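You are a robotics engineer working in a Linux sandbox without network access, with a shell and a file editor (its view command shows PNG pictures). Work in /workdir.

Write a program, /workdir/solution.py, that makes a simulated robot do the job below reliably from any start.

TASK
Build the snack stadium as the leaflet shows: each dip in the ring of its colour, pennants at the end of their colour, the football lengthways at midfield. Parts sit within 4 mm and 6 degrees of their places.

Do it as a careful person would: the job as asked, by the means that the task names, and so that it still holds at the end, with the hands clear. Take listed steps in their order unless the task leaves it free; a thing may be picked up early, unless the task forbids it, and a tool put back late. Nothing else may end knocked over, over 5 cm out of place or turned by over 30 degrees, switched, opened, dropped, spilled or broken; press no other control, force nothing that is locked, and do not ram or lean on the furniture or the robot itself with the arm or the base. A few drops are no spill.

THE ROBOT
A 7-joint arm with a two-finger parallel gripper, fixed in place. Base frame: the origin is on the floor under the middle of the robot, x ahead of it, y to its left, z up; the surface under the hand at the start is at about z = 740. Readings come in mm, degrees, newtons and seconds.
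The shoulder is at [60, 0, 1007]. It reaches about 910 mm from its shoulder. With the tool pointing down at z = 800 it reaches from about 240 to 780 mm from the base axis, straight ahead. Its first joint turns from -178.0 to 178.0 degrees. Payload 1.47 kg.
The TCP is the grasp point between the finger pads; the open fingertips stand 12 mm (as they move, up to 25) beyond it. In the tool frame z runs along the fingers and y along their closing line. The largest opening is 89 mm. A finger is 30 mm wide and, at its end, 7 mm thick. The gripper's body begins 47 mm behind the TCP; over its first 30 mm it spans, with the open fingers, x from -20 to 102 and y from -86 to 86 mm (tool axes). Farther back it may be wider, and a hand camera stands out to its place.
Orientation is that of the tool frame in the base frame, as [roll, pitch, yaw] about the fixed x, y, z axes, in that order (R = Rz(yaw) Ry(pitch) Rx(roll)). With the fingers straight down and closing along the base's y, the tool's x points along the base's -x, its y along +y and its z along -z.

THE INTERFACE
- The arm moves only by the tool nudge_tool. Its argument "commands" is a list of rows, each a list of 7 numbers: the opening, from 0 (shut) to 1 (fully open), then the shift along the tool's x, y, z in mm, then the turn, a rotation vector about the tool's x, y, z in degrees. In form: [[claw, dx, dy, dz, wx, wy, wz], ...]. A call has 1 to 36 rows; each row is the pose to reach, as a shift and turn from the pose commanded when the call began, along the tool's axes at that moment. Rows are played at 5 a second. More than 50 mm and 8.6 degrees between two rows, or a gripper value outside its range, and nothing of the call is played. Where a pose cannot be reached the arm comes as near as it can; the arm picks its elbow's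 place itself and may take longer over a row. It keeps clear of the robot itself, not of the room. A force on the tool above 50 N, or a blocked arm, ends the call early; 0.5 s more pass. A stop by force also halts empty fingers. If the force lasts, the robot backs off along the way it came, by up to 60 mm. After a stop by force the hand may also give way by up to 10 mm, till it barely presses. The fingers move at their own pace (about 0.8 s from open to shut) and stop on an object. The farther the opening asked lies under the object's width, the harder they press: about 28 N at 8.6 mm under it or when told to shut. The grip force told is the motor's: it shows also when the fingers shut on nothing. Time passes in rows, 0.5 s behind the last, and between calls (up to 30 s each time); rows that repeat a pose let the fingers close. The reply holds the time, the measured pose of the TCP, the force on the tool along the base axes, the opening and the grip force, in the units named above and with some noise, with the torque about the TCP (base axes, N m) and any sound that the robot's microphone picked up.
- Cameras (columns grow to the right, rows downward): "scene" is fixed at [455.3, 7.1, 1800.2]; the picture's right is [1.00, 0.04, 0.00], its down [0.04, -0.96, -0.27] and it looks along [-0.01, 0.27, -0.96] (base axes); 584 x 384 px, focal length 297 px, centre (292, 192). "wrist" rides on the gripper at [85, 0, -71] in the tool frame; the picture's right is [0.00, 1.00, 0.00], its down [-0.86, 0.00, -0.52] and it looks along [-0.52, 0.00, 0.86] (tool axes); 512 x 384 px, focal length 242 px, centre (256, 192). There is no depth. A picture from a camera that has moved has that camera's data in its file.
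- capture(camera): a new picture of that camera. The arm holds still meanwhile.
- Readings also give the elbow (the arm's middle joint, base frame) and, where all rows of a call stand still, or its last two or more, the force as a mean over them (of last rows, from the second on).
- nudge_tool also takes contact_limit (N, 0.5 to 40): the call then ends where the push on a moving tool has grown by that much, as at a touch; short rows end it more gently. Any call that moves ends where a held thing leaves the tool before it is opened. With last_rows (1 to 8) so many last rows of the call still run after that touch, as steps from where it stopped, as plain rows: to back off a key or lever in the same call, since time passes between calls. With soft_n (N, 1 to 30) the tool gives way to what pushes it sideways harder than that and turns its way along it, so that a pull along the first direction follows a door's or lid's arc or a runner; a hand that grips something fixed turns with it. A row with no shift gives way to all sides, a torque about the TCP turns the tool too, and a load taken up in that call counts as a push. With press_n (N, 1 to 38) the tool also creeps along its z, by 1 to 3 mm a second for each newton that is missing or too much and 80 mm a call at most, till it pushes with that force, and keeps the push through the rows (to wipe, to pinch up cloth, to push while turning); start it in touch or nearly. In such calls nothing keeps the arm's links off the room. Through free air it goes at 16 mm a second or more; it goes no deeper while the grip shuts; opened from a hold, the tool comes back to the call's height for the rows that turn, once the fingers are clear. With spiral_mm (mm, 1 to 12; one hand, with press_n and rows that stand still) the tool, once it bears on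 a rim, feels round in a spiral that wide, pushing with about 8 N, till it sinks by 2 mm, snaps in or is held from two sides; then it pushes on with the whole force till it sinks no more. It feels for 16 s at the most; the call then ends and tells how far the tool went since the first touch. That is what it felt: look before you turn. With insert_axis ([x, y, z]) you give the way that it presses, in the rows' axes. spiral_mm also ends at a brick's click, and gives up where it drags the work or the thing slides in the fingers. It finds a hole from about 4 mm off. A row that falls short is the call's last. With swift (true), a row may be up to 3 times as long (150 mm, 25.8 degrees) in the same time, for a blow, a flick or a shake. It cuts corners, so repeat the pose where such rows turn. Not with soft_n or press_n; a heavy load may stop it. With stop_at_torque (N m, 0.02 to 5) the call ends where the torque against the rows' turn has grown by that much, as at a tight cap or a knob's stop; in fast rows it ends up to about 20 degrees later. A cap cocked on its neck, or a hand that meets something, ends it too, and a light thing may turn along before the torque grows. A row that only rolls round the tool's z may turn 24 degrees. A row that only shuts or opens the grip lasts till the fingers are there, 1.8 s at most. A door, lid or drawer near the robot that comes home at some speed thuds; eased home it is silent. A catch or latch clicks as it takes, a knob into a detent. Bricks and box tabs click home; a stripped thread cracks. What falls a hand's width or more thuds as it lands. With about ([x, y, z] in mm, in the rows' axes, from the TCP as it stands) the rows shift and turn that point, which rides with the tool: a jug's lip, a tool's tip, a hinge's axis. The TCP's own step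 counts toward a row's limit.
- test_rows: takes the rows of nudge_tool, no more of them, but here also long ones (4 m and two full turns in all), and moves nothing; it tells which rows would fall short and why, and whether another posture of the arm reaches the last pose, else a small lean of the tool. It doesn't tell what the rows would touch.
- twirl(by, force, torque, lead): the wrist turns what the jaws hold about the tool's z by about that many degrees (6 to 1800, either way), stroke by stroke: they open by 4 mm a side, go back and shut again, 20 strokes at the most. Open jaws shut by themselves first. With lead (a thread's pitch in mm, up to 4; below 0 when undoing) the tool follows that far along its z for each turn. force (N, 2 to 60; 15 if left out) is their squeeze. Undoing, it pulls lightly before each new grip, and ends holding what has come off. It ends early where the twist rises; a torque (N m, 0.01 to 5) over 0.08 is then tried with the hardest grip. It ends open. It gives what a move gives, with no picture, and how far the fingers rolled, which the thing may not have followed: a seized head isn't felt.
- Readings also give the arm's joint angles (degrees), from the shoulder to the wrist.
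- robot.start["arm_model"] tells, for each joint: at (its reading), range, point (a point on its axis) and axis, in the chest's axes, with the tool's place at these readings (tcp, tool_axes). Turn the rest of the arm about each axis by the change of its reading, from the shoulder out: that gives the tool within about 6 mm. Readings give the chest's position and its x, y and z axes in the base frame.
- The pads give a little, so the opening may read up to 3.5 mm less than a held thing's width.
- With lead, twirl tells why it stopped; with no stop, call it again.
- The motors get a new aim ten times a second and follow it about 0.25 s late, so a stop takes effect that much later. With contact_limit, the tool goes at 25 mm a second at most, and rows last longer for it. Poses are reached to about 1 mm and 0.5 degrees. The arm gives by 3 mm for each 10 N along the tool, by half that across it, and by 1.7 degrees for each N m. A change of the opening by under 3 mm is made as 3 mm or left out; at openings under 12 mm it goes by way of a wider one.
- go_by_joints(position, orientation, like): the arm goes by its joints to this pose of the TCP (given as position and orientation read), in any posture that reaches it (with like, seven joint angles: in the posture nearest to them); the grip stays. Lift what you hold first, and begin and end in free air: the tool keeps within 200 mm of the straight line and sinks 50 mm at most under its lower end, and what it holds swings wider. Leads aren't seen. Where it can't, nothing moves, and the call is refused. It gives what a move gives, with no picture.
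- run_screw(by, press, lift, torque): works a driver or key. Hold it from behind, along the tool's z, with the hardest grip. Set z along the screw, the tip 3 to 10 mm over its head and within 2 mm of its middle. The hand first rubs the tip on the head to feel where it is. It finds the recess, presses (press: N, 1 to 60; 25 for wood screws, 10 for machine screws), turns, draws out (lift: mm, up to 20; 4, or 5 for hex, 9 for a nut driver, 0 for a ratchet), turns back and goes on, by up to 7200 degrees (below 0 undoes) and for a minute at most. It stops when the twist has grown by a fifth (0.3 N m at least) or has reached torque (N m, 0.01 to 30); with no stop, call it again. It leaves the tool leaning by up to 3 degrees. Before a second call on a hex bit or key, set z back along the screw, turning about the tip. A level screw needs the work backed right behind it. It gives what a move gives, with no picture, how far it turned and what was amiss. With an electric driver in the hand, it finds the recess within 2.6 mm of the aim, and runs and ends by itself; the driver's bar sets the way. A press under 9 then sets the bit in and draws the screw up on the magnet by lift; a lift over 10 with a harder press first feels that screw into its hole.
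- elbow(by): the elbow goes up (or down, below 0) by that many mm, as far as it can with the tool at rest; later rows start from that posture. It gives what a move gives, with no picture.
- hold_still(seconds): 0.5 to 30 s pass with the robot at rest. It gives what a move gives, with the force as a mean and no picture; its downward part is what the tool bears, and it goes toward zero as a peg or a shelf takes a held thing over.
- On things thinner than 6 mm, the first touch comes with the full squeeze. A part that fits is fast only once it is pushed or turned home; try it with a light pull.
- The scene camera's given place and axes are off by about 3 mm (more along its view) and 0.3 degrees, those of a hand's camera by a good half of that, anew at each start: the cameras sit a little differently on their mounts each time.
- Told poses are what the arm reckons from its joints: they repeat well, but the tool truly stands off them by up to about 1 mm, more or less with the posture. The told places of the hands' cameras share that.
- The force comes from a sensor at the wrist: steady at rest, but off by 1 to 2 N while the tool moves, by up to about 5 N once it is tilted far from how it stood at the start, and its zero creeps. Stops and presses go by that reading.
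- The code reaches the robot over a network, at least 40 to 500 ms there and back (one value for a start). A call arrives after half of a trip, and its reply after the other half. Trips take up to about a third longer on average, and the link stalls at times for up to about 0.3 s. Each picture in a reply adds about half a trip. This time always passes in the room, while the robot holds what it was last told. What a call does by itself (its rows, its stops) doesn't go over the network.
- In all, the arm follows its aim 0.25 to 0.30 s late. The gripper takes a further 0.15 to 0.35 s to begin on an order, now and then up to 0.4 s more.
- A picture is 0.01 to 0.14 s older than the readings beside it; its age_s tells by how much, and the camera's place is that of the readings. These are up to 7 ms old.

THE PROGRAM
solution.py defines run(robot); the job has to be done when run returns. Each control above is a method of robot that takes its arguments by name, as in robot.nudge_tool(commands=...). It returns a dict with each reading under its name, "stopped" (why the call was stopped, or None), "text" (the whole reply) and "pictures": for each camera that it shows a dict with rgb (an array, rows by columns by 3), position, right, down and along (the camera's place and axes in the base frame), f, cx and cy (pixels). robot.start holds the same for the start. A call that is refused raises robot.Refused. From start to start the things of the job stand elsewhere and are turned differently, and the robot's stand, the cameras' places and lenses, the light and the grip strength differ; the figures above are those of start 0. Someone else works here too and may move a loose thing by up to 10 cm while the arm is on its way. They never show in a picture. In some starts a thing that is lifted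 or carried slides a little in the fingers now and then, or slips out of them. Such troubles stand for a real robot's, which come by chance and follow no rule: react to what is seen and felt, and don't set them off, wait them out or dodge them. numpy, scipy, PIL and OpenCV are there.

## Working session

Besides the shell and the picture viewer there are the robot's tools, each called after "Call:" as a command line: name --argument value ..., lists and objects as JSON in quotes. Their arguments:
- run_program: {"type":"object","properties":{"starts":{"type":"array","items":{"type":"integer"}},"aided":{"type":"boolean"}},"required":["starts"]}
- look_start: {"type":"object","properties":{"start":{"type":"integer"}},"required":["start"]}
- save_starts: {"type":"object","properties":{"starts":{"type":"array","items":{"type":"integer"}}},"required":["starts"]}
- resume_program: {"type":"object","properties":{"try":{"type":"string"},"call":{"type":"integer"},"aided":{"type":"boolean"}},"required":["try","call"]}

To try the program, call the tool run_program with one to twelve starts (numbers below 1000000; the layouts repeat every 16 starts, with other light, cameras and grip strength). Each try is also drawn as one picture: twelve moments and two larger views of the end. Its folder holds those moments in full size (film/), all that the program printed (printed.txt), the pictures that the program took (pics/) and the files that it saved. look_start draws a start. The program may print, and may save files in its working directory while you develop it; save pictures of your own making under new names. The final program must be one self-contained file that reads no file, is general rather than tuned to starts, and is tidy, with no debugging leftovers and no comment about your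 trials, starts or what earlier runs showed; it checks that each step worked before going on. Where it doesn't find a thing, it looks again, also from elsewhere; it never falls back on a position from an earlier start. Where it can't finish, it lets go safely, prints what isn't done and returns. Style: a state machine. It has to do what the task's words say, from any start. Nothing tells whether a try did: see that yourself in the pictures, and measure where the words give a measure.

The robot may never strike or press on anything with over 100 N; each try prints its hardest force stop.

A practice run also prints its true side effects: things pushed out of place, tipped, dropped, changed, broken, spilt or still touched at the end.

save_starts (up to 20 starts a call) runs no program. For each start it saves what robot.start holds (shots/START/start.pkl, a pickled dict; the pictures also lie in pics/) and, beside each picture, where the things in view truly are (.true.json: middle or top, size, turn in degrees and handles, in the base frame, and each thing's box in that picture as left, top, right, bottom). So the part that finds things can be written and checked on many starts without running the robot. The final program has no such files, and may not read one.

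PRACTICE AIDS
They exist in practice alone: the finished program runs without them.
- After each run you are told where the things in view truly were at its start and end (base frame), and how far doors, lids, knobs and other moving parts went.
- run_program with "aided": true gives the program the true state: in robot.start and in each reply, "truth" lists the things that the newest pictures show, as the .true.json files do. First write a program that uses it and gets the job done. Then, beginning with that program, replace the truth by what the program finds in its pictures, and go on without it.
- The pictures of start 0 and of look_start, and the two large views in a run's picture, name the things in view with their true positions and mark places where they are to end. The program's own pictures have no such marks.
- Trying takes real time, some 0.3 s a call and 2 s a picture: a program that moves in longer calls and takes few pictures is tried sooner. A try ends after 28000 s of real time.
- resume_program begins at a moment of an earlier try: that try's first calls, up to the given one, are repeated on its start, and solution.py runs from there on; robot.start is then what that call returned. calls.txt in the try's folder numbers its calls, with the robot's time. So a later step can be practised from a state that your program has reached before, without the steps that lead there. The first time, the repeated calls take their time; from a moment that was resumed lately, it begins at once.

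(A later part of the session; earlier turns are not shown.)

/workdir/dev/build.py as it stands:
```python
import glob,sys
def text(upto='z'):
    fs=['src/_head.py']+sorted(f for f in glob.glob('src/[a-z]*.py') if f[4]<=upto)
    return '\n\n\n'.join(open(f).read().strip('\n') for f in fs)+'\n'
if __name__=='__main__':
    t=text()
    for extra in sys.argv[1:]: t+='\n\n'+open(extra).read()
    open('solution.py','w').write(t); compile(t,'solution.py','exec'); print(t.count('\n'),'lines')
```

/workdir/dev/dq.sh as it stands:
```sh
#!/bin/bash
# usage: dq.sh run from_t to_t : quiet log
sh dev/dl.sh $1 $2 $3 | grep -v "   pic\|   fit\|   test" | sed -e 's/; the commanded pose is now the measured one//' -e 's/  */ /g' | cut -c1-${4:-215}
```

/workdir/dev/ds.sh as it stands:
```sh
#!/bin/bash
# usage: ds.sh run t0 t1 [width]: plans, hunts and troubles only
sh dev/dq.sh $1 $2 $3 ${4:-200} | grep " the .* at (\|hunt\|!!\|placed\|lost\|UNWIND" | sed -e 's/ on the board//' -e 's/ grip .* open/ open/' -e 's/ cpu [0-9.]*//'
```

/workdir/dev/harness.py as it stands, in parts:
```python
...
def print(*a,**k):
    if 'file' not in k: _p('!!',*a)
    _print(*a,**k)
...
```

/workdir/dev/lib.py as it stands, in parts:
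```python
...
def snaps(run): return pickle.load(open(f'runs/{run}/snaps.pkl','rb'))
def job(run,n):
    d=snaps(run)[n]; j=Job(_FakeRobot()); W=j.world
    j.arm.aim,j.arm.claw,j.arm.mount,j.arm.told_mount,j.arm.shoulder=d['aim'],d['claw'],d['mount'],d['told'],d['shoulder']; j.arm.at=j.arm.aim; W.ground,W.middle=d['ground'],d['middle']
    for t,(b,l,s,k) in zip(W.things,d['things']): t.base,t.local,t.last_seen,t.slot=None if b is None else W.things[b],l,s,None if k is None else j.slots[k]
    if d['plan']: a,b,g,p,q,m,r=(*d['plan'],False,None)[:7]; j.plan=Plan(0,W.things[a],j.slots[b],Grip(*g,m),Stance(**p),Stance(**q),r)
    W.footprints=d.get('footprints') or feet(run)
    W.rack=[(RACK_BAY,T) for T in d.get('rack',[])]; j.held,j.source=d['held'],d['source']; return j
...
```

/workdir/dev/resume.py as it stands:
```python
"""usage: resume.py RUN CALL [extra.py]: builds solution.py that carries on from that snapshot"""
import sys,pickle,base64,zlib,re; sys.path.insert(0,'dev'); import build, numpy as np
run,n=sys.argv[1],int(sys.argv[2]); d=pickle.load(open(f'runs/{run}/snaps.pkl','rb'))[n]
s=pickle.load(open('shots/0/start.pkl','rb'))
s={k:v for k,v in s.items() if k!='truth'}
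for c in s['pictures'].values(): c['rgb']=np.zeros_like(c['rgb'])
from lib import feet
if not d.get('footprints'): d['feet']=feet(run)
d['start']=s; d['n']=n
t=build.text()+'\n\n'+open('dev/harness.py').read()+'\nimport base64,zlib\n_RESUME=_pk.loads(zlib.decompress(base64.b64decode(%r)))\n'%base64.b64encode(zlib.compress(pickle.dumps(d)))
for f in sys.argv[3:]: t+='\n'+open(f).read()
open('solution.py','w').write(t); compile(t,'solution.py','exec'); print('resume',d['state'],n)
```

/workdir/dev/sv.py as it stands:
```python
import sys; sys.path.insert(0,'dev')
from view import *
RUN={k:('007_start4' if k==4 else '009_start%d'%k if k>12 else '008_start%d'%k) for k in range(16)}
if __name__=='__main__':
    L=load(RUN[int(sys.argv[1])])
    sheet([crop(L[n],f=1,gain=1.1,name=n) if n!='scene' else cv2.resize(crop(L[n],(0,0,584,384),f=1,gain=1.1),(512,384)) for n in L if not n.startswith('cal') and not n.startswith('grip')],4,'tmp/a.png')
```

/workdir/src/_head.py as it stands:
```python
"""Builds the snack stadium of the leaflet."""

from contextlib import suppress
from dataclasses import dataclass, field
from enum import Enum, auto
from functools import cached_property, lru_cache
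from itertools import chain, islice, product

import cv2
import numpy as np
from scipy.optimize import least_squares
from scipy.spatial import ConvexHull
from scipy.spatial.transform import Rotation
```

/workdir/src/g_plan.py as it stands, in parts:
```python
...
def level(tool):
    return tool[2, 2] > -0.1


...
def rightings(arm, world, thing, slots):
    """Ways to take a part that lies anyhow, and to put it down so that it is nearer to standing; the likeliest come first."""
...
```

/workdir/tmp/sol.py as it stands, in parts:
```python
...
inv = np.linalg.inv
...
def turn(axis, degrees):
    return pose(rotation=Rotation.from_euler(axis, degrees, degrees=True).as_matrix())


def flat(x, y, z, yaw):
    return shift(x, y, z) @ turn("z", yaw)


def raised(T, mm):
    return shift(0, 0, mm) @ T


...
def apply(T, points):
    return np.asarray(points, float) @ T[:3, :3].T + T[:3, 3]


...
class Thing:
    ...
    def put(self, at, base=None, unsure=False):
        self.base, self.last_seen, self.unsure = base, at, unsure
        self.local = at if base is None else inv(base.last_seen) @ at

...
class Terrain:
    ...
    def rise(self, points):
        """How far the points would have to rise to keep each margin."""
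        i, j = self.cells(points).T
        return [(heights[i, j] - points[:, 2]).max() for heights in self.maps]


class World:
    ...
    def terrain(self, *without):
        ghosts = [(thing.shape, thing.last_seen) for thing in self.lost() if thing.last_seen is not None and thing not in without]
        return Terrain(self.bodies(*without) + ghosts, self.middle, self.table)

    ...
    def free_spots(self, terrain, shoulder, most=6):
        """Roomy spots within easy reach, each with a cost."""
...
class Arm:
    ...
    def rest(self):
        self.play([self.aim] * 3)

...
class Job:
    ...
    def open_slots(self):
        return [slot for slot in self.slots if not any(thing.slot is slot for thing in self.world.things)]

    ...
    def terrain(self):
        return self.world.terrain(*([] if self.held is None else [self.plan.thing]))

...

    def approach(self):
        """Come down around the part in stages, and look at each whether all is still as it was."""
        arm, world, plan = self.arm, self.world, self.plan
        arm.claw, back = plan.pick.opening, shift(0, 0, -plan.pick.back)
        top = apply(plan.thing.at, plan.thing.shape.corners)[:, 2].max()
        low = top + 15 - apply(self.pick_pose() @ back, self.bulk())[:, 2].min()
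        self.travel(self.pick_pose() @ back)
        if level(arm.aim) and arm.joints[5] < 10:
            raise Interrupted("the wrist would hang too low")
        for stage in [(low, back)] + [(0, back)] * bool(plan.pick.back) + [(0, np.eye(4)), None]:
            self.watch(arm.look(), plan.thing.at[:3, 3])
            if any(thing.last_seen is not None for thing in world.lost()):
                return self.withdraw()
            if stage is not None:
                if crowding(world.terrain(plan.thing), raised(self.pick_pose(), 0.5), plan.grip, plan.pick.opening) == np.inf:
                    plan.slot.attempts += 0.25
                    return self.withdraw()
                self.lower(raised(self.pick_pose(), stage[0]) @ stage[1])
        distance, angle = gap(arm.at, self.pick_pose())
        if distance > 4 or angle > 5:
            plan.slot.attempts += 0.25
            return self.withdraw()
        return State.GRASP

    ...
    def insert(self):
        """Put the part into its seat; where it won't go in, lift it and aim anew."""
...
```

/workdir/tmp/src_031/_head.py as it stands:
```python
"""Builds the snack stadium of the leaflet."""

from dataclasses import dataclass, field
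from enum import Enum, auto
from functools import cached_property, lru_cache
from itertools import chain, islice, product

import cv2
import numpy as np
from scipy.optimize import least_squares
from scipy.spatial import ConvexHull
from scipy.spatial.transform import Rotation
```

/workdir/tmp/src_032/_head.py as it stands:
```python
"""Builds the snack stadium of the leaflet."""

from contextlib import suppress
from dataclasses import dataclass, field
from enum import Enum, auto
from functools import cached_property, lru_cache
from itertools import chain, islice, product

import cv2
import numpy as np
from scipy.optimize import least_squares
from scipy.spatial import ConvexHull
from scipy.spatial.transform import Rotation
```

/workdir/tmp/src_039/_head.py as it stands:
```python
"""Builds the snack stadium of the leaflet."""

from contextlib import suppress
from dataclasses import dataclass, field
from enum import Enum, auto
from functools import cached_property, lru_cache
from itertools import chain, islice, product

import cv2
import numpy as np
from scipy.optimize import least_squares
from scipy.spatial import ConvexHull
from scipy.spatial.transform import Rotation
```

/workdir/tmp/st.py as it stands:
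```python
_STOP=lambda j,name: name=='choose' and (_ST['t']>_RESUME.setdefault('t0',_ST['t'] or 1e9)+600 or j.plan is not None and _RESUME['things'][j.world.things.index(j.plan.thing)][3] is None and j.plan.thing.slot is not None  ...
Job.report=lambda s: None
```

```bash
cd /workdir && cat > tmp/c4.py <<'E'
import sys,glob; sys.path.insert(0,'dev')
from lib import *
run='032_start17'; S=snaps(run); stages={}
for n in sorted(S):
    d=S[n]
    if d['state']=='approach' and d['plan'] and 11<=d['plan'][1]<=14: stages.setdefault(sum(t[3] is not None for t in d['things']),n)
if not stages:
  run='031_start17'; S=snaps(run)
  for n in sorted(S):
    d=S[n]
    if d['state']=='approach' and d['plan'] and 11<=d['plan'][1]<=14: stages.setdefault(sum(t[3] is not None for t in d['things']),n)
for n in list(stages.values())[:2]:
    j=job(run,n); W=j.world; t=j.plan.thing; kind=t.kind; slots=[s for s in j.open_slots() if s.kind is kind]
    ter=W.terrain(t)
    for c,spot in W.free_spots(ter,j.arm.shoulder)[:3]:
      for yaw in (30,90,150):
        at=W.level(flat(*spot,0,yaw),3)@turn('x',90)@inv(kind.shape.middle); t.put(at)
        R=list(islice(rightings(j.arm,W,t,slots),60))
        print(kind.name,spot.round(),yaw,'rise',round(ter.rise(apply(raised(at,2),kind.shape.skin))[0]),len(R),sum(p.rest[2,3]>W.table+50 for p in R),flush=True)
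E
python tmp/c4.py
```

```text
long wall [583.  73.] 30 rise 54 0 0
long wall [583.  73.] 90 rise 54 0 0
long wall [583.  73.] 150 rise 1 0 0
long wall [523. 118.] 30 rise 54 0 0
long wall [523. 118.] 90 rise 12 0 0
long wall [523. 118.] 150 rise 1 0 0
long wall [538. 193.] 30 rise 96 0 0
long wall [538. 193.] 90 rise 30 0 0
long wall [538. 193.] 150 rise 88 0 0
long wall [538. 133.] 30 rise 54 0 0
long wall [538. 133.] 90 rise 12 0 0
long wall [538. 133.] 150 rise 88 0 0
long wall [583.  73.] 30 rise 54 0 0
long wall [583.  73.] 90 rise 54 0 0
long wall [583.  73.] 150 rise 1 0 0
long wall [553. 223.] 30 rise 96 0 0
long wall [553. 223.] 90 rise 116 0 0
long wall [553. 223.] 150 rise 88 0 0
```

```bash
cd /workdir && sh dev/ds.sh 032_start22 300 900 200 | head -20; grep -n "call 17[0-9]" runs/032_start22/debug.txt; python dev/resume.py 032_start22 176 tmp/st.py
```

```text
 305.9 !! SCRIPTED DROP goal post 6
 308.5 !! Interrupted in CARRY: scripted
 327.6 hunt goal post 70 pics 3 [885.8 302.3 767.2] u[ 0.95 -0.13 0.29] marks [0.] [([887.0, 302.0, 768.0], 73)]
 327.6 lost []
 347.8 hunt goal post 25 pics 3 [886.6 302.1 769.7] u[ 0.95 -0.13 0.29] marks [0.] [([887.0, 302.0, 768.0], 73)]
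 347.8 UNWIND call 176 [-22 75 60 57 -7 39 -70]
 359.8 !! Not done: the goal post at (113, 0)
 359.8 !! Not done: the football at (0, 0)
 359.8 !! Not done: the tower at (-150, 110)
 359.8 !! Not done: the tower at (150, 110)
 359.8 !! Not done: the tower at (150, -110)
 359.8 !! Not done: the tower at (-150, -110)
 359.8 !! Not done: the long wall at (0, 110)
 359.8 !! Not done: the long wall at (0, -110)
 359.8 !! Not done: the short wall at (150, 0)
 359.8 !! Not done: the short wall at (-150, 0)
 359.8 !! Not done: the scoreboard at (0, 110)
 359.8 !! Not done: the blue pennant at (-150, 110)
 359.8 !! Not done: the orange pennant at (150, 110)
 359.8 !! Not done: the orange pennant at (150, -110)
209: 340.0    pic 52 call 170
210: 343.9    pic 53 call 173
211: 347.8    pic 54 call 176
214: 347.8 CHOOSE call 176 [-22  75  60  57  -7  39 -70]
215: 347.8 UNWIND call 176 [-22  75  60  57  -7  39 -70]
216: 358.0 CHOOSE call 178 [ 13 -15   1 114   0  81   0]
217: 358.0 FINISH call 178
resume unwind 176
```

Call:
resume_program --try "032_start22" --call 176 --aided true

```text
start 22: the program ran to its end; ended at 483 s after 65 calls; force stops 0; side effects: none; picture: runs/041_start22/film.png
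truly, at the start (base frame, mm): stadium field middle [449.0, 364.0, 761.0], turned -45.0 degrees; corner tower middle [54.0, 574.0, 778.0], turned 52.0 degrees; corner tower middle [257.0, 483.0, 778.0], turned 130.0 degrees; corner tower middle [494.0, 610.0, 778.0], turned 171.0 degrees; corner tower middle [330.0, 554.0, 778.0], turned 1.0 degrees; long stadium wall middle [256.0, 572.0, 777.0], turned 42.0 degrees; long stadium wall middle [229.0, 601.0, 777.0], turned 42.0 degrees; short stadium wall middle [202.0, 631.0, 777.0], turned 42.0 degrees; short stadium wall middle [175.0, 660.0, 777.0], turned 42.0 degrees; salsa dip middle [602.0, 172.0, 758.0], turned -44.0 degrees; guacamole dip middle [456.0, 92.0, 758.0], turned -74.0 degrees; queso dip middle [642.0, 99.0, 758.0], turned -32.0 degrees; sour cream dip middle [548.0, 65.0, 758.0], turned -49.0 degrees; goal post middle [831.0, 299.0, 792.0], turned 158.0 degrees; goal post middle [679.0, 306.0, 792.0], turned 136.0 degrees; scoreboard middle [665.0, 186.0, 767.0], turned -46.0 degrees
truly, at the end (base frame, mm): stadium field middle [449.0, 364.0, 761.0], turned -45.0 degrees; corner tower middle [54.0, 574.0, 778.0], turned 52.0 degrees; corner tower middle [257.0, 483.0, 778.0], turned 130.0 degrees; corner tower middle [494.0, 610.0, 778.0], turned 171.0 degrees; corner tower middle [330.0, 554.0, 778.0], turned 1.0 degrees; long stadium wall middle [256.0, 572.0, 777.0], turned 42.0 degrees; long stadium wall middle [229.0, 601.0, 777.0], turned 42.0 degrees; short stadium wall middle [202.0, 631.0, 777.0], turned 42.0 degrees; short stadium wall middle [175.0, 660.0, 777.0], turned 42.0 degrees; salsa dip middle [458.0, 461.0, 770.0], turned -48.0 degrees; guacamole dip middle [546.0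, 373.0, 770.0], turned -61.0 degrees; queso dip middle [353.0, 356.0, 770.0], turned -63.0 degrees; sour cream dip middle [441.0, 269.0, 770.0], turned -22.0 degrees; goal post middle [529.0, 284.0, 804.0], turned 135.0 degrees; goal post middle [369.0, 444.0, 804.0], turned 135.0 degrees; scoreboard middle [665.0, 186.0, 767.0], turned -46.0 degrees
```

```bash
cd /workdir; sh dev/ds.sh 032_start23 600 1500 200 | head -24; grep -n "SEARCH call\|SCRIPTED" runs/032_start23/debug.txt | head
```

```text
 639.7 placed goal post [-0.33 0.19 0.11 0.09 -0.09 0.57] OK
 639.7 the football at (0, 0) cost 1.2 open 63/63 at [ 0. 0. 29.] w 43 back 0 0 pick [-45. 497. 768. -58. 0. 0.] place [ 11. 497. 781. -0. 0. 0.]
 671.3 !! SCRIPTED DROP football 3
 673.5 !! Interrupted in CARRY: scripted
 714.2 hunt football 70 pics 5 [ 413.8 -351.7 758.6] u[-0. -0. 1.] marks [2.12 1.65] []
 714.2 lost []
 753.8 hunt football 25 pics 5 [ 412.9 -351.5 758.6] u[-0. -0. 1.] marks [3.33 3.44] []
 753.8 the football at (0, 0) cost 4.2 open 63/63 at [ 0. 0. 29.] w 43 back 0 0 pick [-45. 498. 768. -54. 0. 0.] place [ 11. 497. 781. -0. 0. 0.]
 804.9 hunt football 70 pics 5 [ 457.7 -317.2 758.7] u[-0. -0. 1.] marks [1.83 1.06] []
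 804.9 lost []
 843.2 hunt football 25 pics 5 [ 457.9 -317.6 758.7] u[-0. -0. 1.] marks [3.53 3.25] []
 843.2 the football at (0, 0) cost 4.2 open 63/63 at [ 0. 0. 29.] w 43 back 0 0 pick [-39. 509. 768. -58. 0. 0.] place [ 11. 497. 781. -0. 0. 0.]
 894.4 placed football [ 0.84 0.53 0.07 -0. 0.03 0.51] OK
 894.4 the tower at (-150, 110) cost 0.8 open 56/56 at [ 0. 0. 73.] w 36 back 0 0 pick [ 28. 637. 813. 13. 0. -0.] place [ 1. 656. 824. 9. 0. -0.]
 947.5 placed tower [-0.76 -0.29 -0.3 0.01 0.03 -0.13] OK
 947.5 the tower at (-150, -110) cost 0.9 open 56/56 at [ 0. 0. 73.] w 36 back 0 0 pick [ 33. 537. 812. 32. -0. -0.] place [ 20. 657. 825. -10. -0. 0.]
 998.4 placed tower [-0.9 -0.32 -0.14 0. 0.07 0.16] OK
 998.4 the tower at (150, 110) cost 1.1 open 56/56 at [ 0. 0. 73.] w 36 back 0 0 pick [ 52. 529. 812. 85. -0. 0.] place [ -7. 364. 825. 17. 0. 0.]
1058.1 placed tower [-0.23 0.07 -0.04 0.03 0.13 -0.55] OK
1058.1 the tower at (150, -110) cost 2.1 open 56/56 at [ 0. 0. 73.] w 36 back 0 0 pick [ 41. 496. 812. 81. -0. -0.] place [ 29. 365. 825. -18. 0. -0.]
1113.7 placed tower [ 0.03 -0.23 0.06 0.05 0.16 -0.01] OK
1113.7 the long wall at (0, 110) cost 2.5 open 26/26 at [ 7.5 -0. 53.13] w 6 back 0 0 pick [ 36. 635. 801. -34. 0. -22.] place [ -2. 515. 805. 12. 0. -22.] cpu
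1192.1 placed long wall [-0.1 0.21 -0.03 0. 0.01 -0.06] OK
1192.1 the long wall at (0, -110) cost 2.3 open 26/20 at [ 7.5 -0. 53.13] w 6 back 0 0 pick [ 39. 658. 801. -37. 0. -22.] place [ 23. 517. 805. -13. 0. -22.] c
97: 246.0 !! SCRIPTED DROP green dip 3
101: 254.4 SEARCH call 91
292: 671.3 !! SCRIPTED DROP football 3
296: 680.4 SEARCH call 266
323: 770.1 SEARCH call 304
556:1219.2 !! SCRIPTED DROP long wall 1
560:1227.5 SEARCH call 490
579:1299.2 SEARCH call 522
598:1373.2 SEARCH call 554
617:1448.0 SEARCH call 586
```

```bash
cd /workdir && python dev/resume.py 032_start23 490 tmp/st.py
```

```text
resume search 490
```

Call:
resume_program --try "032_start23" --call 490 --aided true

```text
start 23: the program ran to its end; ended at 1383 s after 57 calls; force stops 0; side effects: none; picture: runs/042_start23/film.png
truly, at the start (base frame, mm): stadium field middle [548.0, 92.0, 761.0], turned -170.0 degrees; corner tower middle [436.0, 324.0, 778.0], turned -58.0 degrees; corner tower middle [621.0, 301.0, 778.0], turned 41.0 degrees; corner tower middle [512.0, 290.0, 778.0], turned -115.0 degrees; corner tower middle [383.0, 419.0, 778.0], turned 138.0 degrees; long stadium wall middle [566.0, 375.0, 777.0], turned 2.0 degrees; long stadium wall middle [564.0, 415.0, 777.0], turned 2.0 degrees; short stadium wall middle [563.0, 455.0, 777.0], turned 2.0 degrees; short stadium wall middle [561.0, 495.0, 777.0], turned 2.0 degrees; salsa dip middle [487.0, -128.0, 758.0], turned -76.0 degrees; guacamole dip middle [394.0, -122.0, 758.0], turned 0.0 degrees; queso dip middle [493.0, -260.0, 758.0], turned -105.0 degrees; sour cream dip middle [414.0, -238.0, 758.0], turned -162.0 degrees; goal post middle [604.0, -107.0, 792.0], turned -98.0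 degrees; goal post middle [690.0, -150.0, 792.0], turned -43.0 degrees; scoreboard middle [829.0, -184.0, 767.0], turned 179.0 degrees
truly, at the end (base frame, mm): stadium field middle [548.0, 92.0, 761.0], turned -170.0 degrees; corner tower middle [381.0, 174.0, 789.0], turned -170.0 degrees; corner tower middle [715.0, 10.0, 789.0], turned 10.0 degrees; corner tower middle [676.0, 227.0, 789.0], turned -169.0 degrees; corner tower middle [420.0, -42.0, 789.0], turned 9.0 degrees; long stadium wall middle [567.0, -16.0, 781.0], turned 10.0 degrees; long stadium wall middle [529.0, 200.0, 781.0], turned 10.0 degrees; short stadium wall middle [563.0, 455.0, 777.0], turned 2.0 degrees; short stadium wall middle [562.0, 495.0, 777.0], turned 2.0 degrees; salsa dip middle [623.0, 31.0, 770.0], turned -51.0 degrees; guacamole dip middle [500.0, 9.0, 770.0], turned 53.0 degrees; queso dip middle [597.0, 177.0, 770.0], turned -34.0 degrees; sour cream dip middle [475.0, 155.0, 770.0], turned -106.0 degrees; goal post middle [437.0, 73.0, 804.0], turned 10.0 degrees; goal post middle [659.0, 112.0, 804.0], turned 10.0 degrees; scoreboard middle [829.0, -184.0, 767.0], turned 179.0 degrees
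```

```bash
cd /workdir && python dev/build.py dev/harness.py tmp/stop3.py && tail -3 solution.py && grep -c SCRIPTED solution.py
```

```text
2212 lines


_STOP=lambda j,name: _ST['t']>3600
0
```

```bash
cd /workdir && python dev/build.py && python -m pyflakes solution.py 2>&1 | head; grep -n "open(\|pickle\|_ST" solution.py | head; cp solution.py tmp/clean_043.py; tail -4 solution.py
```

```text
2118 lines
python3.13: No module named pyflakes


def run(robot):
    Job(robot).work()
```

Call:
run_program --starts '[25,26,27,28]'

```text
start 25: the program ran to its end; ended at 899 s after 387 calls; force stops 0; side effects: none; picture: runs/043_start25/film.png
truly, at the start (base frame, mm): stadium field middle [405.0, 20.0, 761.0], turned -90.0 degrees; corner tower middle [320.0, 259.0, 778.0], turned -164.0 degrees; corner tower middle [410.0, 261.0, 778.0], turned 5.0 degrees; corner tower middle [665.0, 293.0, 778.0], turned -77.0 degrees; corner tower middle [573.0, 236.0, 778.0], turned -124.0 degrees; long stadium wall middle [395.0, 335.0, 777.0], turned -10.0 degrees; long stadium wall middle [402.0, 374.0, 777.0], turned -10.0 degrees; short stadium wall middle [408.0, 414.0, 777.0], turned -10.0 degrees; short stadium wall middle [415.0, 453.0, 777.0], turned -10.0 degrees; salsa dip middle [376.0, -197.0, 758.0], turned -96.0 degrees; guacamole dip middle [303.0, -193.0, 758.0], turned -87.0 degrees; queso dip middle [383.0, -267.0, 758.0], turned -1.0 degrees; sour cream dip middle [277.0, -282.0, 758.0], turned -95.0 degrees; goal post middle [591.0, -41.0, 792.0], turned 113.0 degrees; goal post middle [619.0, -267.0, 792.0], turned 80.0 degrees; scoreboard middle [598.0, -137.0, 767.0], turned -91.0 degrees
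truly, at the end (base frame, mm): stadium field middle [405.0, 20.0, 761.0], turned -90.0 degrees; corner tower middle [515.0, -129.0, 789.0], turned -179.0 degrees; corner tower middle [296.0, -130.0, 789.0], turned -1.0 degrees; corner tower middle [294.0, 170.0, 789.0], turned -91.0 degrees; corner tower middle [514.0, 171.0, 789.0], turned -180.0 degrees; long stadium wall middle [514.0, 20.0, 781.0], turned 90.0 degrees; long stadium wall middle [295.0, 20.0, 781.0], turned 91.0 degrees; short stadium wall middle [408.0, 413.0, 777.0], turned -10.0 degrees; short stadium wall middle [403.0, 169.0, 781.0], turned 0.0 degrees; salsa dip middle [478.0, 82.0, 770.0], turned -28.0 degrees; guacamole dip middle [480.0, -41.0, 770.0], turned -4.0 degrees; queso dip middle [331.0, 81.0, 770.0], turned 70.0 degrees; sour cream dip middle [331.0, -42.0, 770.0], turned -55.0 degrees; goal post middle [404.0, 133.0, 804.0], turned 91.0 degrees; goal post middle [405.0, -93.0, 804.0], turned 90.0 degrees; scoreboard middle [598.0, -137.0, 767.0], turned -91.0 degrees
Not done: the short wall at (150, 0) on the board
Not done: the scoreboard at (0, 110) on the board
Not done: the blue pennant at (-150, 110) on the board
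Not done: the orange pennant at (150, 110) on the board
Not done: the orange pennant at (150, -110) on the board
Not done: the blue pennant at (-150, -110) on the board

start 26: the program ran to its end; ended at 1197 s after 568 calls; force stops 0; side effects: none; picture: runs/043_start26/film.png
truly, at the start (base frame, mm): stadium field middle [343.0, 400.0, 761.0], turned -45.0 degrees; corner tower middle [153.0, 502.0, 778.0], turned -34.0 degrees; corner tower middle [155.0, 349.0, 778.0], turned -16.0 degrees; corner tower middle [303.0, 657.0, 778.0], turned 26.0 degrees; corner tower middle [467.0, 559.0, 778.0], turned 14.0 degrees; long stadium wall middle [140.0, 618.0, 777.0], turned 53.0 degrees; long stadium wall middle [108.0, 643.0, 777.0], turned 53.0 degrees; short stadium wall middle [76.0, 667.0, 777.0], turned 53.0 degrees; short stadium wall middle [44.0, 691.0, 777.0], turned 53.0 degrees; salsa dip middle [517.0, 240.0, 758.0], turned -142.0 degrees; guacamole dip middle [419.0, 159.0, 758.0], turned -39.0 degrees; queso dip middle [560.0, 183.0, 758.0], turned -39.0 degrees; sour cream dip middle [515.0, 87.0, 758.0], turned -23.0 degrees; goal post middle [618.0, 434.0, 792.0], turned 154.0 degrees; goal post middle [518.0, 478.0, 792.0], turned 96.0 degrees; scoreboard middle [629.0, 115.0, 767.0], turned 178.0 degrees
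truly, at the end (base frame, mm): stadium field middle [343.0, 400.0, 761.0], turned -45.0 degrees; corner tower middle [371.0, 216.0, 789.0], turned -45.0 degrees; corner tower middle [527.0, 371.0, 789.0], turned -45.0 degrees; corner tower middle [315.0, 584.0, 789.0], turned 44.0 degrees; corner tower middle [159.0, 428.0, 789.0], turned 44.0 degrees; long stadium wall middle [265.0, 322.0, 781.0], turned 135.0 degrees; long stadium wall middle [421.0, 477.0, 781.0], turned 135.0 degrees; short stadium wall middle [448.0, 293.0, 781.0], turned 45.0 degrees; short stadium wall middle [237.0, 505.0, 781.0], turned 45.0 degrees; salsa dip middle [352.0, 496.0, 770.0], turned -55.0 degrees; guacamole dip middle [440.0, 409.0, 770.0], turned 20.0 degrees; queso dip middle [247.0, 391.0, 770.0], turned -70.0 degrees; sour cream dip middle [334.0, 304.0, 770.0], turned 34.0 degrees; goal post middle [263.0, 479.0, 804.0], turned 135.0 degrees; goal post middle [423.0, 320.0, 804.0], turned 135.0 degrees; scoreboard middle [420.0, 478.0, 823.0], turned -45.0 degrees
The snack stadium is built.

start 27: the program ran to its end; ended at 1223 s after 596 calls; force stops 0; side effects: none; picture: runs/043_start27/film.png
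truly, at the start (base frame, mm): stadium field middle [404.0, 336.0, 761.0], turned -41.0 degrees; corner tower middle [125.0, 399.0, 778.0], turned -145.0 degrees; corner tower middle [251.0, 508.0, 778.0], turned 88.0 degrees; corner tower middle [488.0, 549.0, 778.0], turned 73.0 degrees; corner tower middle [590.0, 444.0, 778.0], turned 164.0 degrees; long stadium wall middle [173.0, 523.0, 777.0], turned 45.0 degrees; long stadium wall middle [145.0, 551.0, 777.0], turned 45.0 degrees; short stadium wall middle [117.0, 580.0, 777.0], turned 45.0 degrees; short stadium wall middle [89.0, 608.0, 777.0], turned 45.0 degrees; salsa dip middle [541.0, 162.0, 758.0], turned -40.0 degrees; guacamole dip middle [475.0, 77.0, 758.0], turned 141.0 degrees; queso dip middle [612.0, 70.0, 758.0], turned -32.0 degrees; sour cream dip middle [533.0, 16.0, 758.0], turned 63.0 degrees; goal post middle [657.0, 368.0, 792.0], turned 12.0 degrees; goal post middle [647.0, 249.0, 792.0], turned 39.0 degrees; scoreboard middle [751.0, 307.0, 767.0], turned -69.0 degrees
truly, at the end (base frame, mm): stadium field middle [404.0, 336.0, 761.0], turned -41.0 degrees; corner tower middle [219.0, 352.0, 789.0], turned 138.0 degrees; corner tower middle [364.0, 518.0, 789.0], turned 49.0 degrees; corner tower middle [589.0, 320.0, 789.0], turned 49.0 degrees; corner tower middle [444.0, 154.0, 789.0], turned 139.0 degrees; long stadium wall middle [331.0, 253.0, 781.0], turned -41.0 degrees; long stadium wall middle [476.0, 419.0, 781.0], turned -41.0 degrees; short stadium wall middle [291.0, 434.0, 781.0], turned 49.0 degrees; short stadium wall middle [516.0, 236.0, 781.0], turned 49.0 degrees; salsa dip middle [407.0, 433.0, 770.0], turned 0.0 degrees; guacamole dip middle [500.0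, 350.0, 770.0], turned -175.0 degrees; queso dip middle [309.0, 322.0, 770.0], turned -76.0 degrees; sour cream dip middle [402.0, 240.0, 770.0], turned 93.0 degrees; goal post middle [488.0, 261.0, 804.0], turned -42.0 degrees; goal post middle [320.0, 411.0, 804.0], turned 139.0 degrees; scoreboard middle [477.0, 418.0, 823.0], turned 139.0 degrees
The snack stadium is built.

start 28: the program ran to its end; ended at 1282 s after 553 calls; force stops 0; side effects: none; picture: runs/043_start28/film.png
truly, at the start (base frame, mm): stadium field middle [383.0, 375.0, 761.0], turned -46.0 degrees; corner tower middle [155.0, 459.0, 778.0], turned 60.0 degrees; corner tower middle [430.0, 622.0, 778.0], turned 68.0 degrees; corner tower middle [202.0, 492.0, 778.0], turned -47.0 degrees; corner tower middle [349.0, 703.0, 778.0], turned -13.0 degrees; long stadium wall middle [200.0, 596.0, 777.0], turned 46.0 degrees; long stadium wall middle [171.0, 624.0, 777.0], turned 46.0 degrees; short stadium wall middle [142.0, 651.0, 777.0], turned 46.0 degrees; short stadium wall middle [113.0, 679.0, 777.0], turned 46.0 degrees; salsa dip middle [500.0, 187.0, 758.0], turned 143.0 degrees; guacamole dip middle [448.0, 111.0, 758.0], turned -43.0 degrees; queso dip middle [572.0, 118.0, 758.0], turned -45.0 degrees; sour cream dip middle [515.0, 79.0, 758.0], turned -51.0 degrees; goal post middle [573.0, 235.0, 792.0], turned -48.0 degrees; goal post middle [611.0, 452.0, 792.0], turned 88.0 degrees; scoreboard middle [727.0, 310.0, 767.0], turned -174.0 degrees
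truly, at the end (base frame, mm): stadium field middle [383.0, 375.0, 761.0], turned -46.0 degrees; corner tower middle [567.0, 346.0, 789.0], turned 45.0 degrees; corner tower middle [357.0, 559.0, 789.0], turned 45.0 degrees; corner tower middle [410.0, 191.0, 789.0], turned -45.0 degrees; corner tower middle [200.0, 405.0, 789.0], turned -46.0 degrees; long stadium wall middle [305.0, 298.0, 781.0], turned 134.0 degrees; long stadium wall middle [462.0, 452.0, 781.0], turned 134.0 degrees; short stadium wall middle [487.0, 268.0, 781.0], turned 45.0 degrees; short stadium wall middle [278.0, 481.0, 781.0], turned 45.0 degrees; salsa dip middle [394.0, 472.0, 770.0], turned -155.0 degrees; guacamole dip middle [480.0, 384.0, 770.0], turned -14.0 degrees; queso dip middle [287.0, 368.0, 770.0], turned 2.0 degrees; sour cream dip middle [374.0, 280.0, 770.0], turned -17.0 degrees; goal post middle [462.0, 295.0, 804.0], turned -44.0 degrees; goal post middle [304.0, 456.0, 804.0], turned 135.0 degrees; scoreboard middle [463.0, 452.0, 823.0], turned -45.0 degrees
The snack stadium is built.
```

```bash
cd /workdir; tail -32 runs/043_start25/calls.txt | cut -c1-200; ls runs/043_start25/ runs/043_start25/pics | tail -12; sh dev/ds.sh 030_start9 0 4000 220 | grep wall
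```

```text
356 820.2 s nudge_tool
357 820.4 s capture
358 826.4 s nudge_tool
359 828.1 s go_by_joints
360 830.0 s test_rows
361 835.1 s nudge_tool
362 835.2 s capture
363 838.0 s nudge_tool
364 839.4 s nudge_tool
365 839.6 s capture
366 842.1 s nudge_tool
367 843.6 s nudge_tool
368 843.7 s capture
369 845.9 s nudge_tool
370 847.9 s nudge_tool
371 854.6 s nudge_tool
372 854.7 s capture
373 856.0 s nudge_tool
374 857.5 s nudge_tool
375 857.6 s capture
376 859.6 s nudge_tool
377 865.9 s nudge_tool
378 872.8 s nudge_tool
379 879.3 s nudge_tool
380 885.7 s nudge_tool
381 888.0 s nudge_tool
382 889.9 s nudge_tool
383 892.6 s nudge_tool
384 892.7 s capture
385 896.6 s nudge_tool
386 897.5 s go_by_joints
387 899.0 s nudge_tool
405_wrist.json
405_wrist.png
408_wrist.json
408_wrist.png
411_wrist.json
411_wrist.png
415_wrist.json
415_wrist.png
418_wrist.json
418_wrist.png
428_wrist.json
428_wrist.png
 48.9 lost ['pennant holder', 'long wall', 'long wall', 'short wall', 'short wall', 'goal post', 'goal post', 'scoreboard', 'blue pennant', 'orange pennant', 'orange pennant', 'blue pennant', 'tower', 'tower', 'tower', '
 742.3 the long wall at (0, 110) cost 2.9 open 26/26 at [ 7.5 -0. 53.13] w 6 back 0 0 pick [ 44. 478. 801. -54. -0. -22.] place [ 4. 456. 805. 87. 0. -22.]
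 816.4 placed long wall [ 0.02 1.05 -0. -0.02 -0.01 -0.05] OK
 816.4 the long wall at (0, -110) cost 4.3 open 26/26 at [ 7.5 -0. 53.13] w 6 back 0 0 pick [ 47. 510. 801. -57. -0. -22.] place [ 6. 237. 806. 84. -0. -22.]
 891.1 placed long wall [ 0.13 0.57 -0.01 -0.01 -0.01 -0.02] OK
 891.1 the short wall at (-150, 0) cost 5.8 open 26/20 at [11.89 -0. 64.59] w 6 back 0 0 pick [ 49. 547. 812. -59. -0. -15.] place [ 26. 394. 816. -25. 0. -15.]
 962.5 placed short wall [-0.76 -0.57 -0.01 0.01 0.04 0.13] OK
 962.5 the short wall at (150, 0) cost 7.3 open 26/26 at [11.89 -0. 61.59] w 6 back 0 0 pick [ 51. 581. 809. -61. -0. -15.] place [-20. 381. 814. 20. 0. -15.]
1024.8 hunt short wall 70 pics 5 [427.3 407.6 766. ] u[-0.13 -0.99 0.03] marks [ 2.01 -2.36] [([427.0, 407.0, 767.0], 90)]
1062.5 hunt short wall 25 pics 5 [427.3 407.8 765.4] u[-0.13 -0.99 0.04] marks [ 2.22 -2.62] [([427.0, 407.0, 767.0], 90)]
1062.5 the short wall at (150, 0) cost 36.2 open 78/78 at [ -1.57 -24.27 29. ] w 58 REST [ 356. -312. 743.] u[-0.87 -0.5 0. ] back 0 0 pick [ 48. 551. 790. -55. -2. -30.] place [-
1152.6 hunt short wall 25 pics 5 [ 330.5 -326. 744. ] u[-0.86 -0.5 0.04] marks [ 1.71 -2.07] [([330.0, -326.0, 743.0], 90)]
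1152.6 the short wall at (150, 0) cost 36.0 open 78/78 at [ 7.8 23.04 29. ] w 58 REST [ 356. -312. 743.] u[-0.87 -0.5 0. ] back 0 0 pick [-50. 432. 767. -9. -2. -15.] place [-51.
1233.0 hunt short wall 25 pics 5 [ 329.6 -326.4 743.3] u[-0.87 -0.49 -0.01] marks [ 1.8 -2.16] [([330.0, -326.0, 743.0], 90)]
1233.0 the short wall at (150, 0) cost 35.7 open 78/78 at [ 7.8 23.04 29. ] w 58 REST [ 356. -312. 743.] u[-0.87 -0.5 0. ] back 0 0 pick [-51. 431. 766. -10. 0. -15.] place [-51.
1314.2 hunt short wall 70 pics 5 [ 330.6 -324.6 744. ] u[-0.86 -0.5 0.04] marks [ 1.4 -1.69] [([330.0, -325.0, 743.0], 90)]
1352.2 hunt short wall 25 pics 5 [ 330.8 -324.9 744.1] u[-0.86 -0.5 0.04] marks [ 1.72 -2.08] [([330.0, -325.0, 743.0], 90)]
1352.2 the short wall at (150, 0) cost 36.1 open 78/78 at [ -1.57 -24.27 29. ] w 58 REST [ 356. -312. 743.] u[-0.87 -0.5 0. ] back 0 0 pick [-50. 425. 768. -9. -3. -30.] place [-
1432.0 hunt short wall 25 pics 5 [ 330.7 -325.5 744.2] u[-0.87 -0.5 0.04] marks [ 1.71 -2.08] [([330.0, -326.0, 743.0], 90)]
1432.0 the short wall at (150, 0) cost 36.1 open 78/78 at [ 1.57 24.27 29. ] w 58 REST [ 356. -312. 743.] u[-0.87 -0.5 0. ] back 0 0 pick [-50. 425. 768. -9. -2. -30.] place [-50.
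1511.9 hunt short wall 25 pics 5 [ 329.9 -325.6 744.1] u[-0.87 -0.5 0.03] marks [ 1.74 -2.1 ] [([330.0, -326.0, 743.0], 90)]
1511.9 the short wall at (150, 0) cost 36.0 open 78/78 at [ -7.8 -23.04 29. ] w 58 REST [ 356. -312. 743.] u[-0.87 -0.5 0. ] back 0 0 pick [-50. 431. 767. -9. -2. -15.] place [-
1591.8 hunt short wall 25 pics 5 [ 331.2 -326.1 743.9] u[-0.87 -0.5 0.03] marks [ 1.74 -2.1 ] [([331.0, -326.0, 743.0], 90)]
1591.8 the short wall at (150, 0) cost 36.0 open 78/78 at [ -7.8 -23.04 29. ] w 58 REST [ 356. -312. 743.] u[-0.87 -0.5 0. ] back 0 0 pick [-50. 432. 767. -10. -2. -15.] place [-
1671.1 hunt short wall 25 pics 5 [ 330.1 -325.6 744. ] u[-0.87 -0.5 0.03] marks [ 1.75 -2.12] [([330.0, -326.0, 743.0], 90)]
1671.1 the short wall at (150, 0) cost 36.0 open 78/78 at [ -7.8 -23.04 29. ] w 58 REST [ 356. -312. 743.] u[-0.87 -0.5 0. ] back 0 0 pick [-50. 431. 767. -10. -2. -15.] place [-
1749.9 hunt short wall 25 pics 5 [ 329.5 -326.6 743.5] u[-0.87 -0.5 -0.01] marks [ 1.79 -2.14] [([330.0, -327.0, 743.0], 90)]
1749.9 the short wall at (150, 0) cost 35.8 open 78/78 at [ 7.8 23.04 29. ] w 58 REST [ 356. -312. 743.] u[-0.87 -0.5 0. ] back 0 0 pick [-51. 431. 766. -9. 1. -15.] place [-51.
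1829.0 hunt short wall 70 pics 5 [ 337.8 -321.5 743.9] u[-0.86 -0.51 0.03] marks [ 1.36 -1.64] [([337.0, -322.0, 743.0], 90)]
1866.0 hunt short wall 25 pics 5 [ 337.8 -321.5 743.9] u[-0.86 -0.51 0.03] marks [ 1.74 -2.09] [([337.0, -322.0, 743.0], 90)]
1866.0 the short wall at (150, 0) cost 36.0 open 78/78 at [ -7.8 -23.04 29. ] w 58 REST [ 356. -312. 743.] u[-0.87 -0.5 0. ] back 0 0 pick [-49. 433. 767. -10. -2. -15.] place [-
1945.2 hunt short wall 25 pics 5 [ 330.1 -326.5 743.8] u[-0.87 -0.5 0.02] marks [ 1.77 -2.14] [([330.0, -327.0, 743.0], 90)]
1945.2 the short wall at (150, 0) cost 35.9 open 78/78 at [ 7.8 23.04 29. ] w 58 REST [ 356. -312. 743.] u[-0.87 -0.5 0. ] back 0 0 pick [-50. 432. 767. -9. -1. -15.] place [-51.
2024.6 hunt short wall 25 pics 5 [ 330.4 -325.9 744.1] u[-0.87 -0.5 0.04] marks [ 1.72 -2.08] [([330.0, -326.0, 743.0], 90)]
2024.6 the short wall at (150, 0) cost 36.1 open 78/78 at [ -1.57 -24.27 29. ] w 58 REST [ 356. -312. 743.] u[-0.87 -0.5 0. ] back 0 0 pick [-50. 425. 768. -9. -2. -30.] place [-
2105.0 hunt short wall 25 pics 5 [ 330.1 -325.1 743.7] u[-0.86 -0.5 0.02] marks [ 1.74 -2.1 ] [([330.0, -325.0, 743.0], 90)]
2105.0 the short wall at (150, 0) cost 35.9 open 78/78 at [ 7.8 23.04 29. ] w 58 REST [ 356. -312. 743.] u[-0.87 -0.5 0. ] back 0 0 pick [-50. 431. 767. -9. -1. -15.] place [-51.
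2176.9 hunt short wall 70 pics 5 [ 340.2 -318.7 744.1] u[-0.86 -0.51 0.04] marks [ 1.33 -1.61] [([340.0, -319.0, 743.0], 90)]
2213.3 hunt short wall 25 pics 5 [ 340.5 -319.1 743.8] u[-0.86 -0.51 0.03] marks [ 1.73 -2.09] [([340.0, -319.0, 743.0], 90)]
2213.3 the short wall at (150, 0) cost 36.0 open 78/78 at [ -7.8 -23.04 29. ] w 58 REST [ 356. -312. 743.] u[-0.87 -0.5 0. ] back 0 0 pick [-49. 433. 767. -10. -2. -15.] place [-
2293.0 hunt short wall 25 pics 5 [ 330.4 -326.4 744.1] u[-0.86 -0.5 0.03] marks [ 1.73 -2.09] [([330.0, -327.0, 743.0], 90)]
2298.9 !! Not done: the short wall at (150, 0)
```

View /workdir/runs/043_start25/film.png

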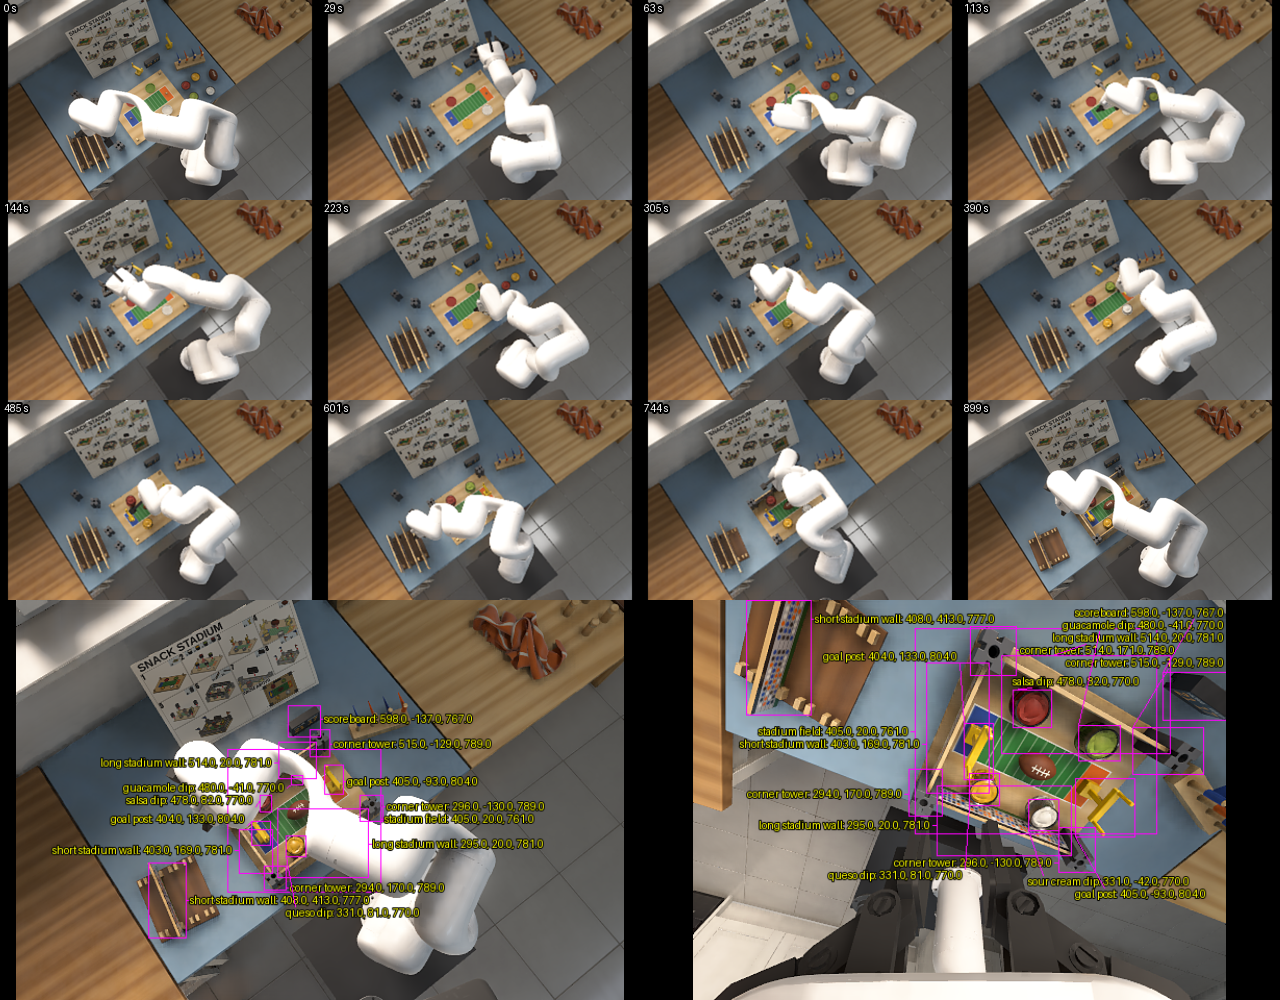

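```bash
cd /workdir && head -75 runs/043_start25/calls.txt | awk '{printf "%s:%s:%s ", $1,$2,substr($4,1,3)}'; echo; sed -n 300,362p runs/043_start25/calls.txt | awk '{printf "%s:%s:%s ", $1,$2,substr($4,1,3)}'; echo; ls runs/043_start25/pics | head -8; cat runs/043_start25/pics/$(ls runs/043_start25/pics | grep wrist.json | sed -n 3p); sed -n 30,80p dev/lib.py
```

```text
1:1.4:nud 2:9.4:nud 3:9.5:cap 4:12.5:nud 5:12.7:cap 6:15.6:nud 7:15.8:cap 8:18.8:nud 9:18.9:cap 10:22.3:nud 11:22.4:cap 12:25.8:nud 13:26.0:cap 14:29.2:nud 15:29.3:cap 16:32.6:nud 17:32.8:cap 18:36.0:nud 19:36.1:cap 20:39.6:nud 21:39.7:cap 22:43.1:nud 23:43.3:cap 24:55.3:nud 25:57.0:nud 26:57.1:cap 27:62.5:nud 28:62.7:cap 29:68.3:nud 30:68.4:cap 31:74.0:nud 32:74.2:cap 33:81.4:nud 34:81.5:cap 35:113.1:nud 36:118.0:nud 37:118.2:cap 38:121.1:nud 39:121.3:cap 40:124.3:nud 41:124.4:cap 42:127.4:nud 43:127.6:cap 44:130.8:nud 45:130.9:cap 46:134.3:nud 47:134.4:cap 48:137.6:nud 49:137.8:cap 50:140.9:nud 51:141.1:cap 52:144.3:nud 53:144.4:cap 54:147.6:nud 55:147.8:cap 56:151.2:nud 57:151.3:cap 58:183.8:nud 59:186.0:go_ 60:190.5:tes 61:197.7:nud 62:197.8:cap 63:201.9:nud 64:203.4:nud 65:203.5:cap 66:205.5:nud 67:207.0:nud 68:207.2:cap 69:209.6:nud 70:211.6:nud 71:218.1:nud 72:218.2:cap 73:223.0:nud 74:224.4:nud 75:224.6:cap 
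300:672.3:nud 301:675.0:nud 302:678.0:nud 303:680.3:nud 304:682.8:nud 305:685.5:nud 306:685.6:cap 307:688.8:tes 308:692.1:nud 309:692.2:cap 310:694.9:nud 311:696.4:nud 312:696.5:cap 313:699.2:nud 314:700.7:nud 315:700.8:cap 316:702.8:nud 317:704.8:nud 318:712.3:nud 319:712.4:cap 320:713.8:nud 321:715.3:nud 322:715.4:cap 323:717.5:nud 324:723.7:nud 325:730.6:nud 326:737.1:nud 327:743.6:nud 328:745.8:nud 329:747.7:nud 330:750.6:nud 331:750.7:cap 332:753.2:tes 333:759.3:nud 334:759.4:cap 335:762.3:nud 336:763.8:nud 337:763.9:cap 338:766.8:nud 339:768.2:nud 340:768.4:cap 341:770.6:nud 342:772.5:nud 343:780.4:nud 344:781.3:nud 345:781.5:cap 346:783.0:nud 347:784.5:nud 348:784.6:cap 349:786.7:nud 350:793.0:nud 351:799.8:nud 352:806.3:nud 353:812.8:nud 354:815.0:nud 355:817.3:nud 356:820.2:nud 357:820.4:cap 358:826.4:nud 359:828.1:go_ 360:830.0:tes 361:835.1:nud 362:835.2:cap 
000_scene.json
000_scene.png
000_wrist.json
000_wrist.png
004_wrist.json
004_wrist.png
006_wrist.json
006_wrist.png
{"position": [440.9, 33.4, 1149.5], "right": [0.091, -0.9958, -0.0028], "down": [-0.9955, -0.0908, -0.0296], "along": [0.0292, 0.0056, -0.9995], "f": 242.2, "cx": 256.0, "cy": 192.0, "age_s": 0.048}                o,st=nearest_edges(p,uv,n,reach); cols=[]
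                for q in S:
                    P1=apply(T,q.outline(e)[0]); j=idx if len(P1)==len(P0) else None
                    if j is None: raise Exception('count')
                    cols.append(((p.project(P1[j])-uv)*n).sum(1)*1e3)
                if refit is not None:
                    for i in range(6): cols.append(((p.project(apply(T@twist(np.eye(6)[i]*1e-3)@inv(T),pts))-uv)*n).sum(1)*1e3)
                JJ.append(np.array(cols).T); RR.append(o); WW.append(np.clip((st-2)/12,0,1)/(1+(o/(.4*reach))**2)**2); res+=list(o[st>8])
            if not JJ: continue
            J,r,w=map(np.concatenate,(JJ,RR,WW)); h=J.T@(J*w[:,None]); b=J.T@(w*r); m=len(free)
            if refit is not None:
                K=inv(h[m:,m:]+np.diag(1/np.square(refit))); H+=h[:m,:m]-h[:m,m:]@K@h[m:,:m]; g+=b[:m]
            else: H+=h; g+=b
        d=np.linalg.solve(H,g)*1.3
        for k,x in zip(free,d): par[k]+=x
    print('med %.2f n %d'%(np.median(np.abs(res)),len(res)),' '.join('%s=%.2f(%.2f)'%(k,par[k],x) for k,x in zip(free,np.sqrt(np.diag(inv(H)))*.5)))
    return par
def log(run): return pickle.load(open(f'runs/{run}/log.pkl','rb'))
KINDS={k.name:k for k in [BOARD,LEAFLET,HOLDER,GOAL,FOOTBALL,TOWER,LONG_WALL,SHORT_WALL,SCOREBOARD,*DIPS.values(),*PENNANTS.values()]}
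def lpic(e,mount=None):
    shot=dict(e['shot'],rgb=cv2.imdecode(e['shot']['rgb'],1)); tool=told_camera(shot)@inv(e['told'])
    if 'pos' in e: tool[:3,3]=e['pos']
    return Picture(shot,tool@e['told']@(e['mount'] if mount is None else mount),tool,e['opening'])
def lbodies(e): return [(KINDS[n].shape,T) for n,T,_ in e['things'] if T is not None]
class _FakeRobot:
    Refused=Exception
    def __init__(s): s.start=pickle.load(open('shots/0/start.pkl','rb'))
def snaps(run): return pickle.load(open(f'runs/{run}/snaps.pkl','rb'))
def job(run,n):
    d=snaps(run)[n]; j=Job(_FakeRobot()); W=j.world
    j.arm.aim,j.arm.claw,j.arm.mount,j.arm.told_mount,j.arm.shoulder=d['aim'],d['claw'],d['mount'],d['told'],d['shoulder']; j.arm.at=j.arm.aim; W.ground,W.middle=d['ground'],d['middle']
    for t,(b,l,s,k) in zip(W.things,d['things']): t.base,t.local,t.last_seen,t.slot=None if b is None else W.things[b],l,s,None if k is None else j.slots[k]
    if d['plan']: a,b,g,p,q,m,r=(*d['plan'],False,None)[:7]; j.plan=Plan(0,W.things[a],j.slots[b],Grip(*g,m),Stance(**p),Stance(**q),r)
    W.footprints=d.get('footprints') or feet(run)
    W.rack=[(RACK_BAY,T) for T in d.get('rack',[])]; j.held,j.source=d['held'],d['source']; return j
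def feet(run):
    S=snaps(run); d=next(S[n] for n in sorted(S) if S[n]['state']=='choose'); W=World(leaflet_steps(),d['middle'])
    if run[-6:]=='start8' and run[:3]!='026': return feet('026_start8')
    if run[-7:]=='start10' and run[:3]!='026': return feet('026_start10')
    return [apply(s,t.shape.corners[t.shape.corners[:,2]<3] if t.kind not in WALLS else [(0,0,0)]) for t,(b,l,s,k) in zip(W.things,d['things']) if s is not None]
```

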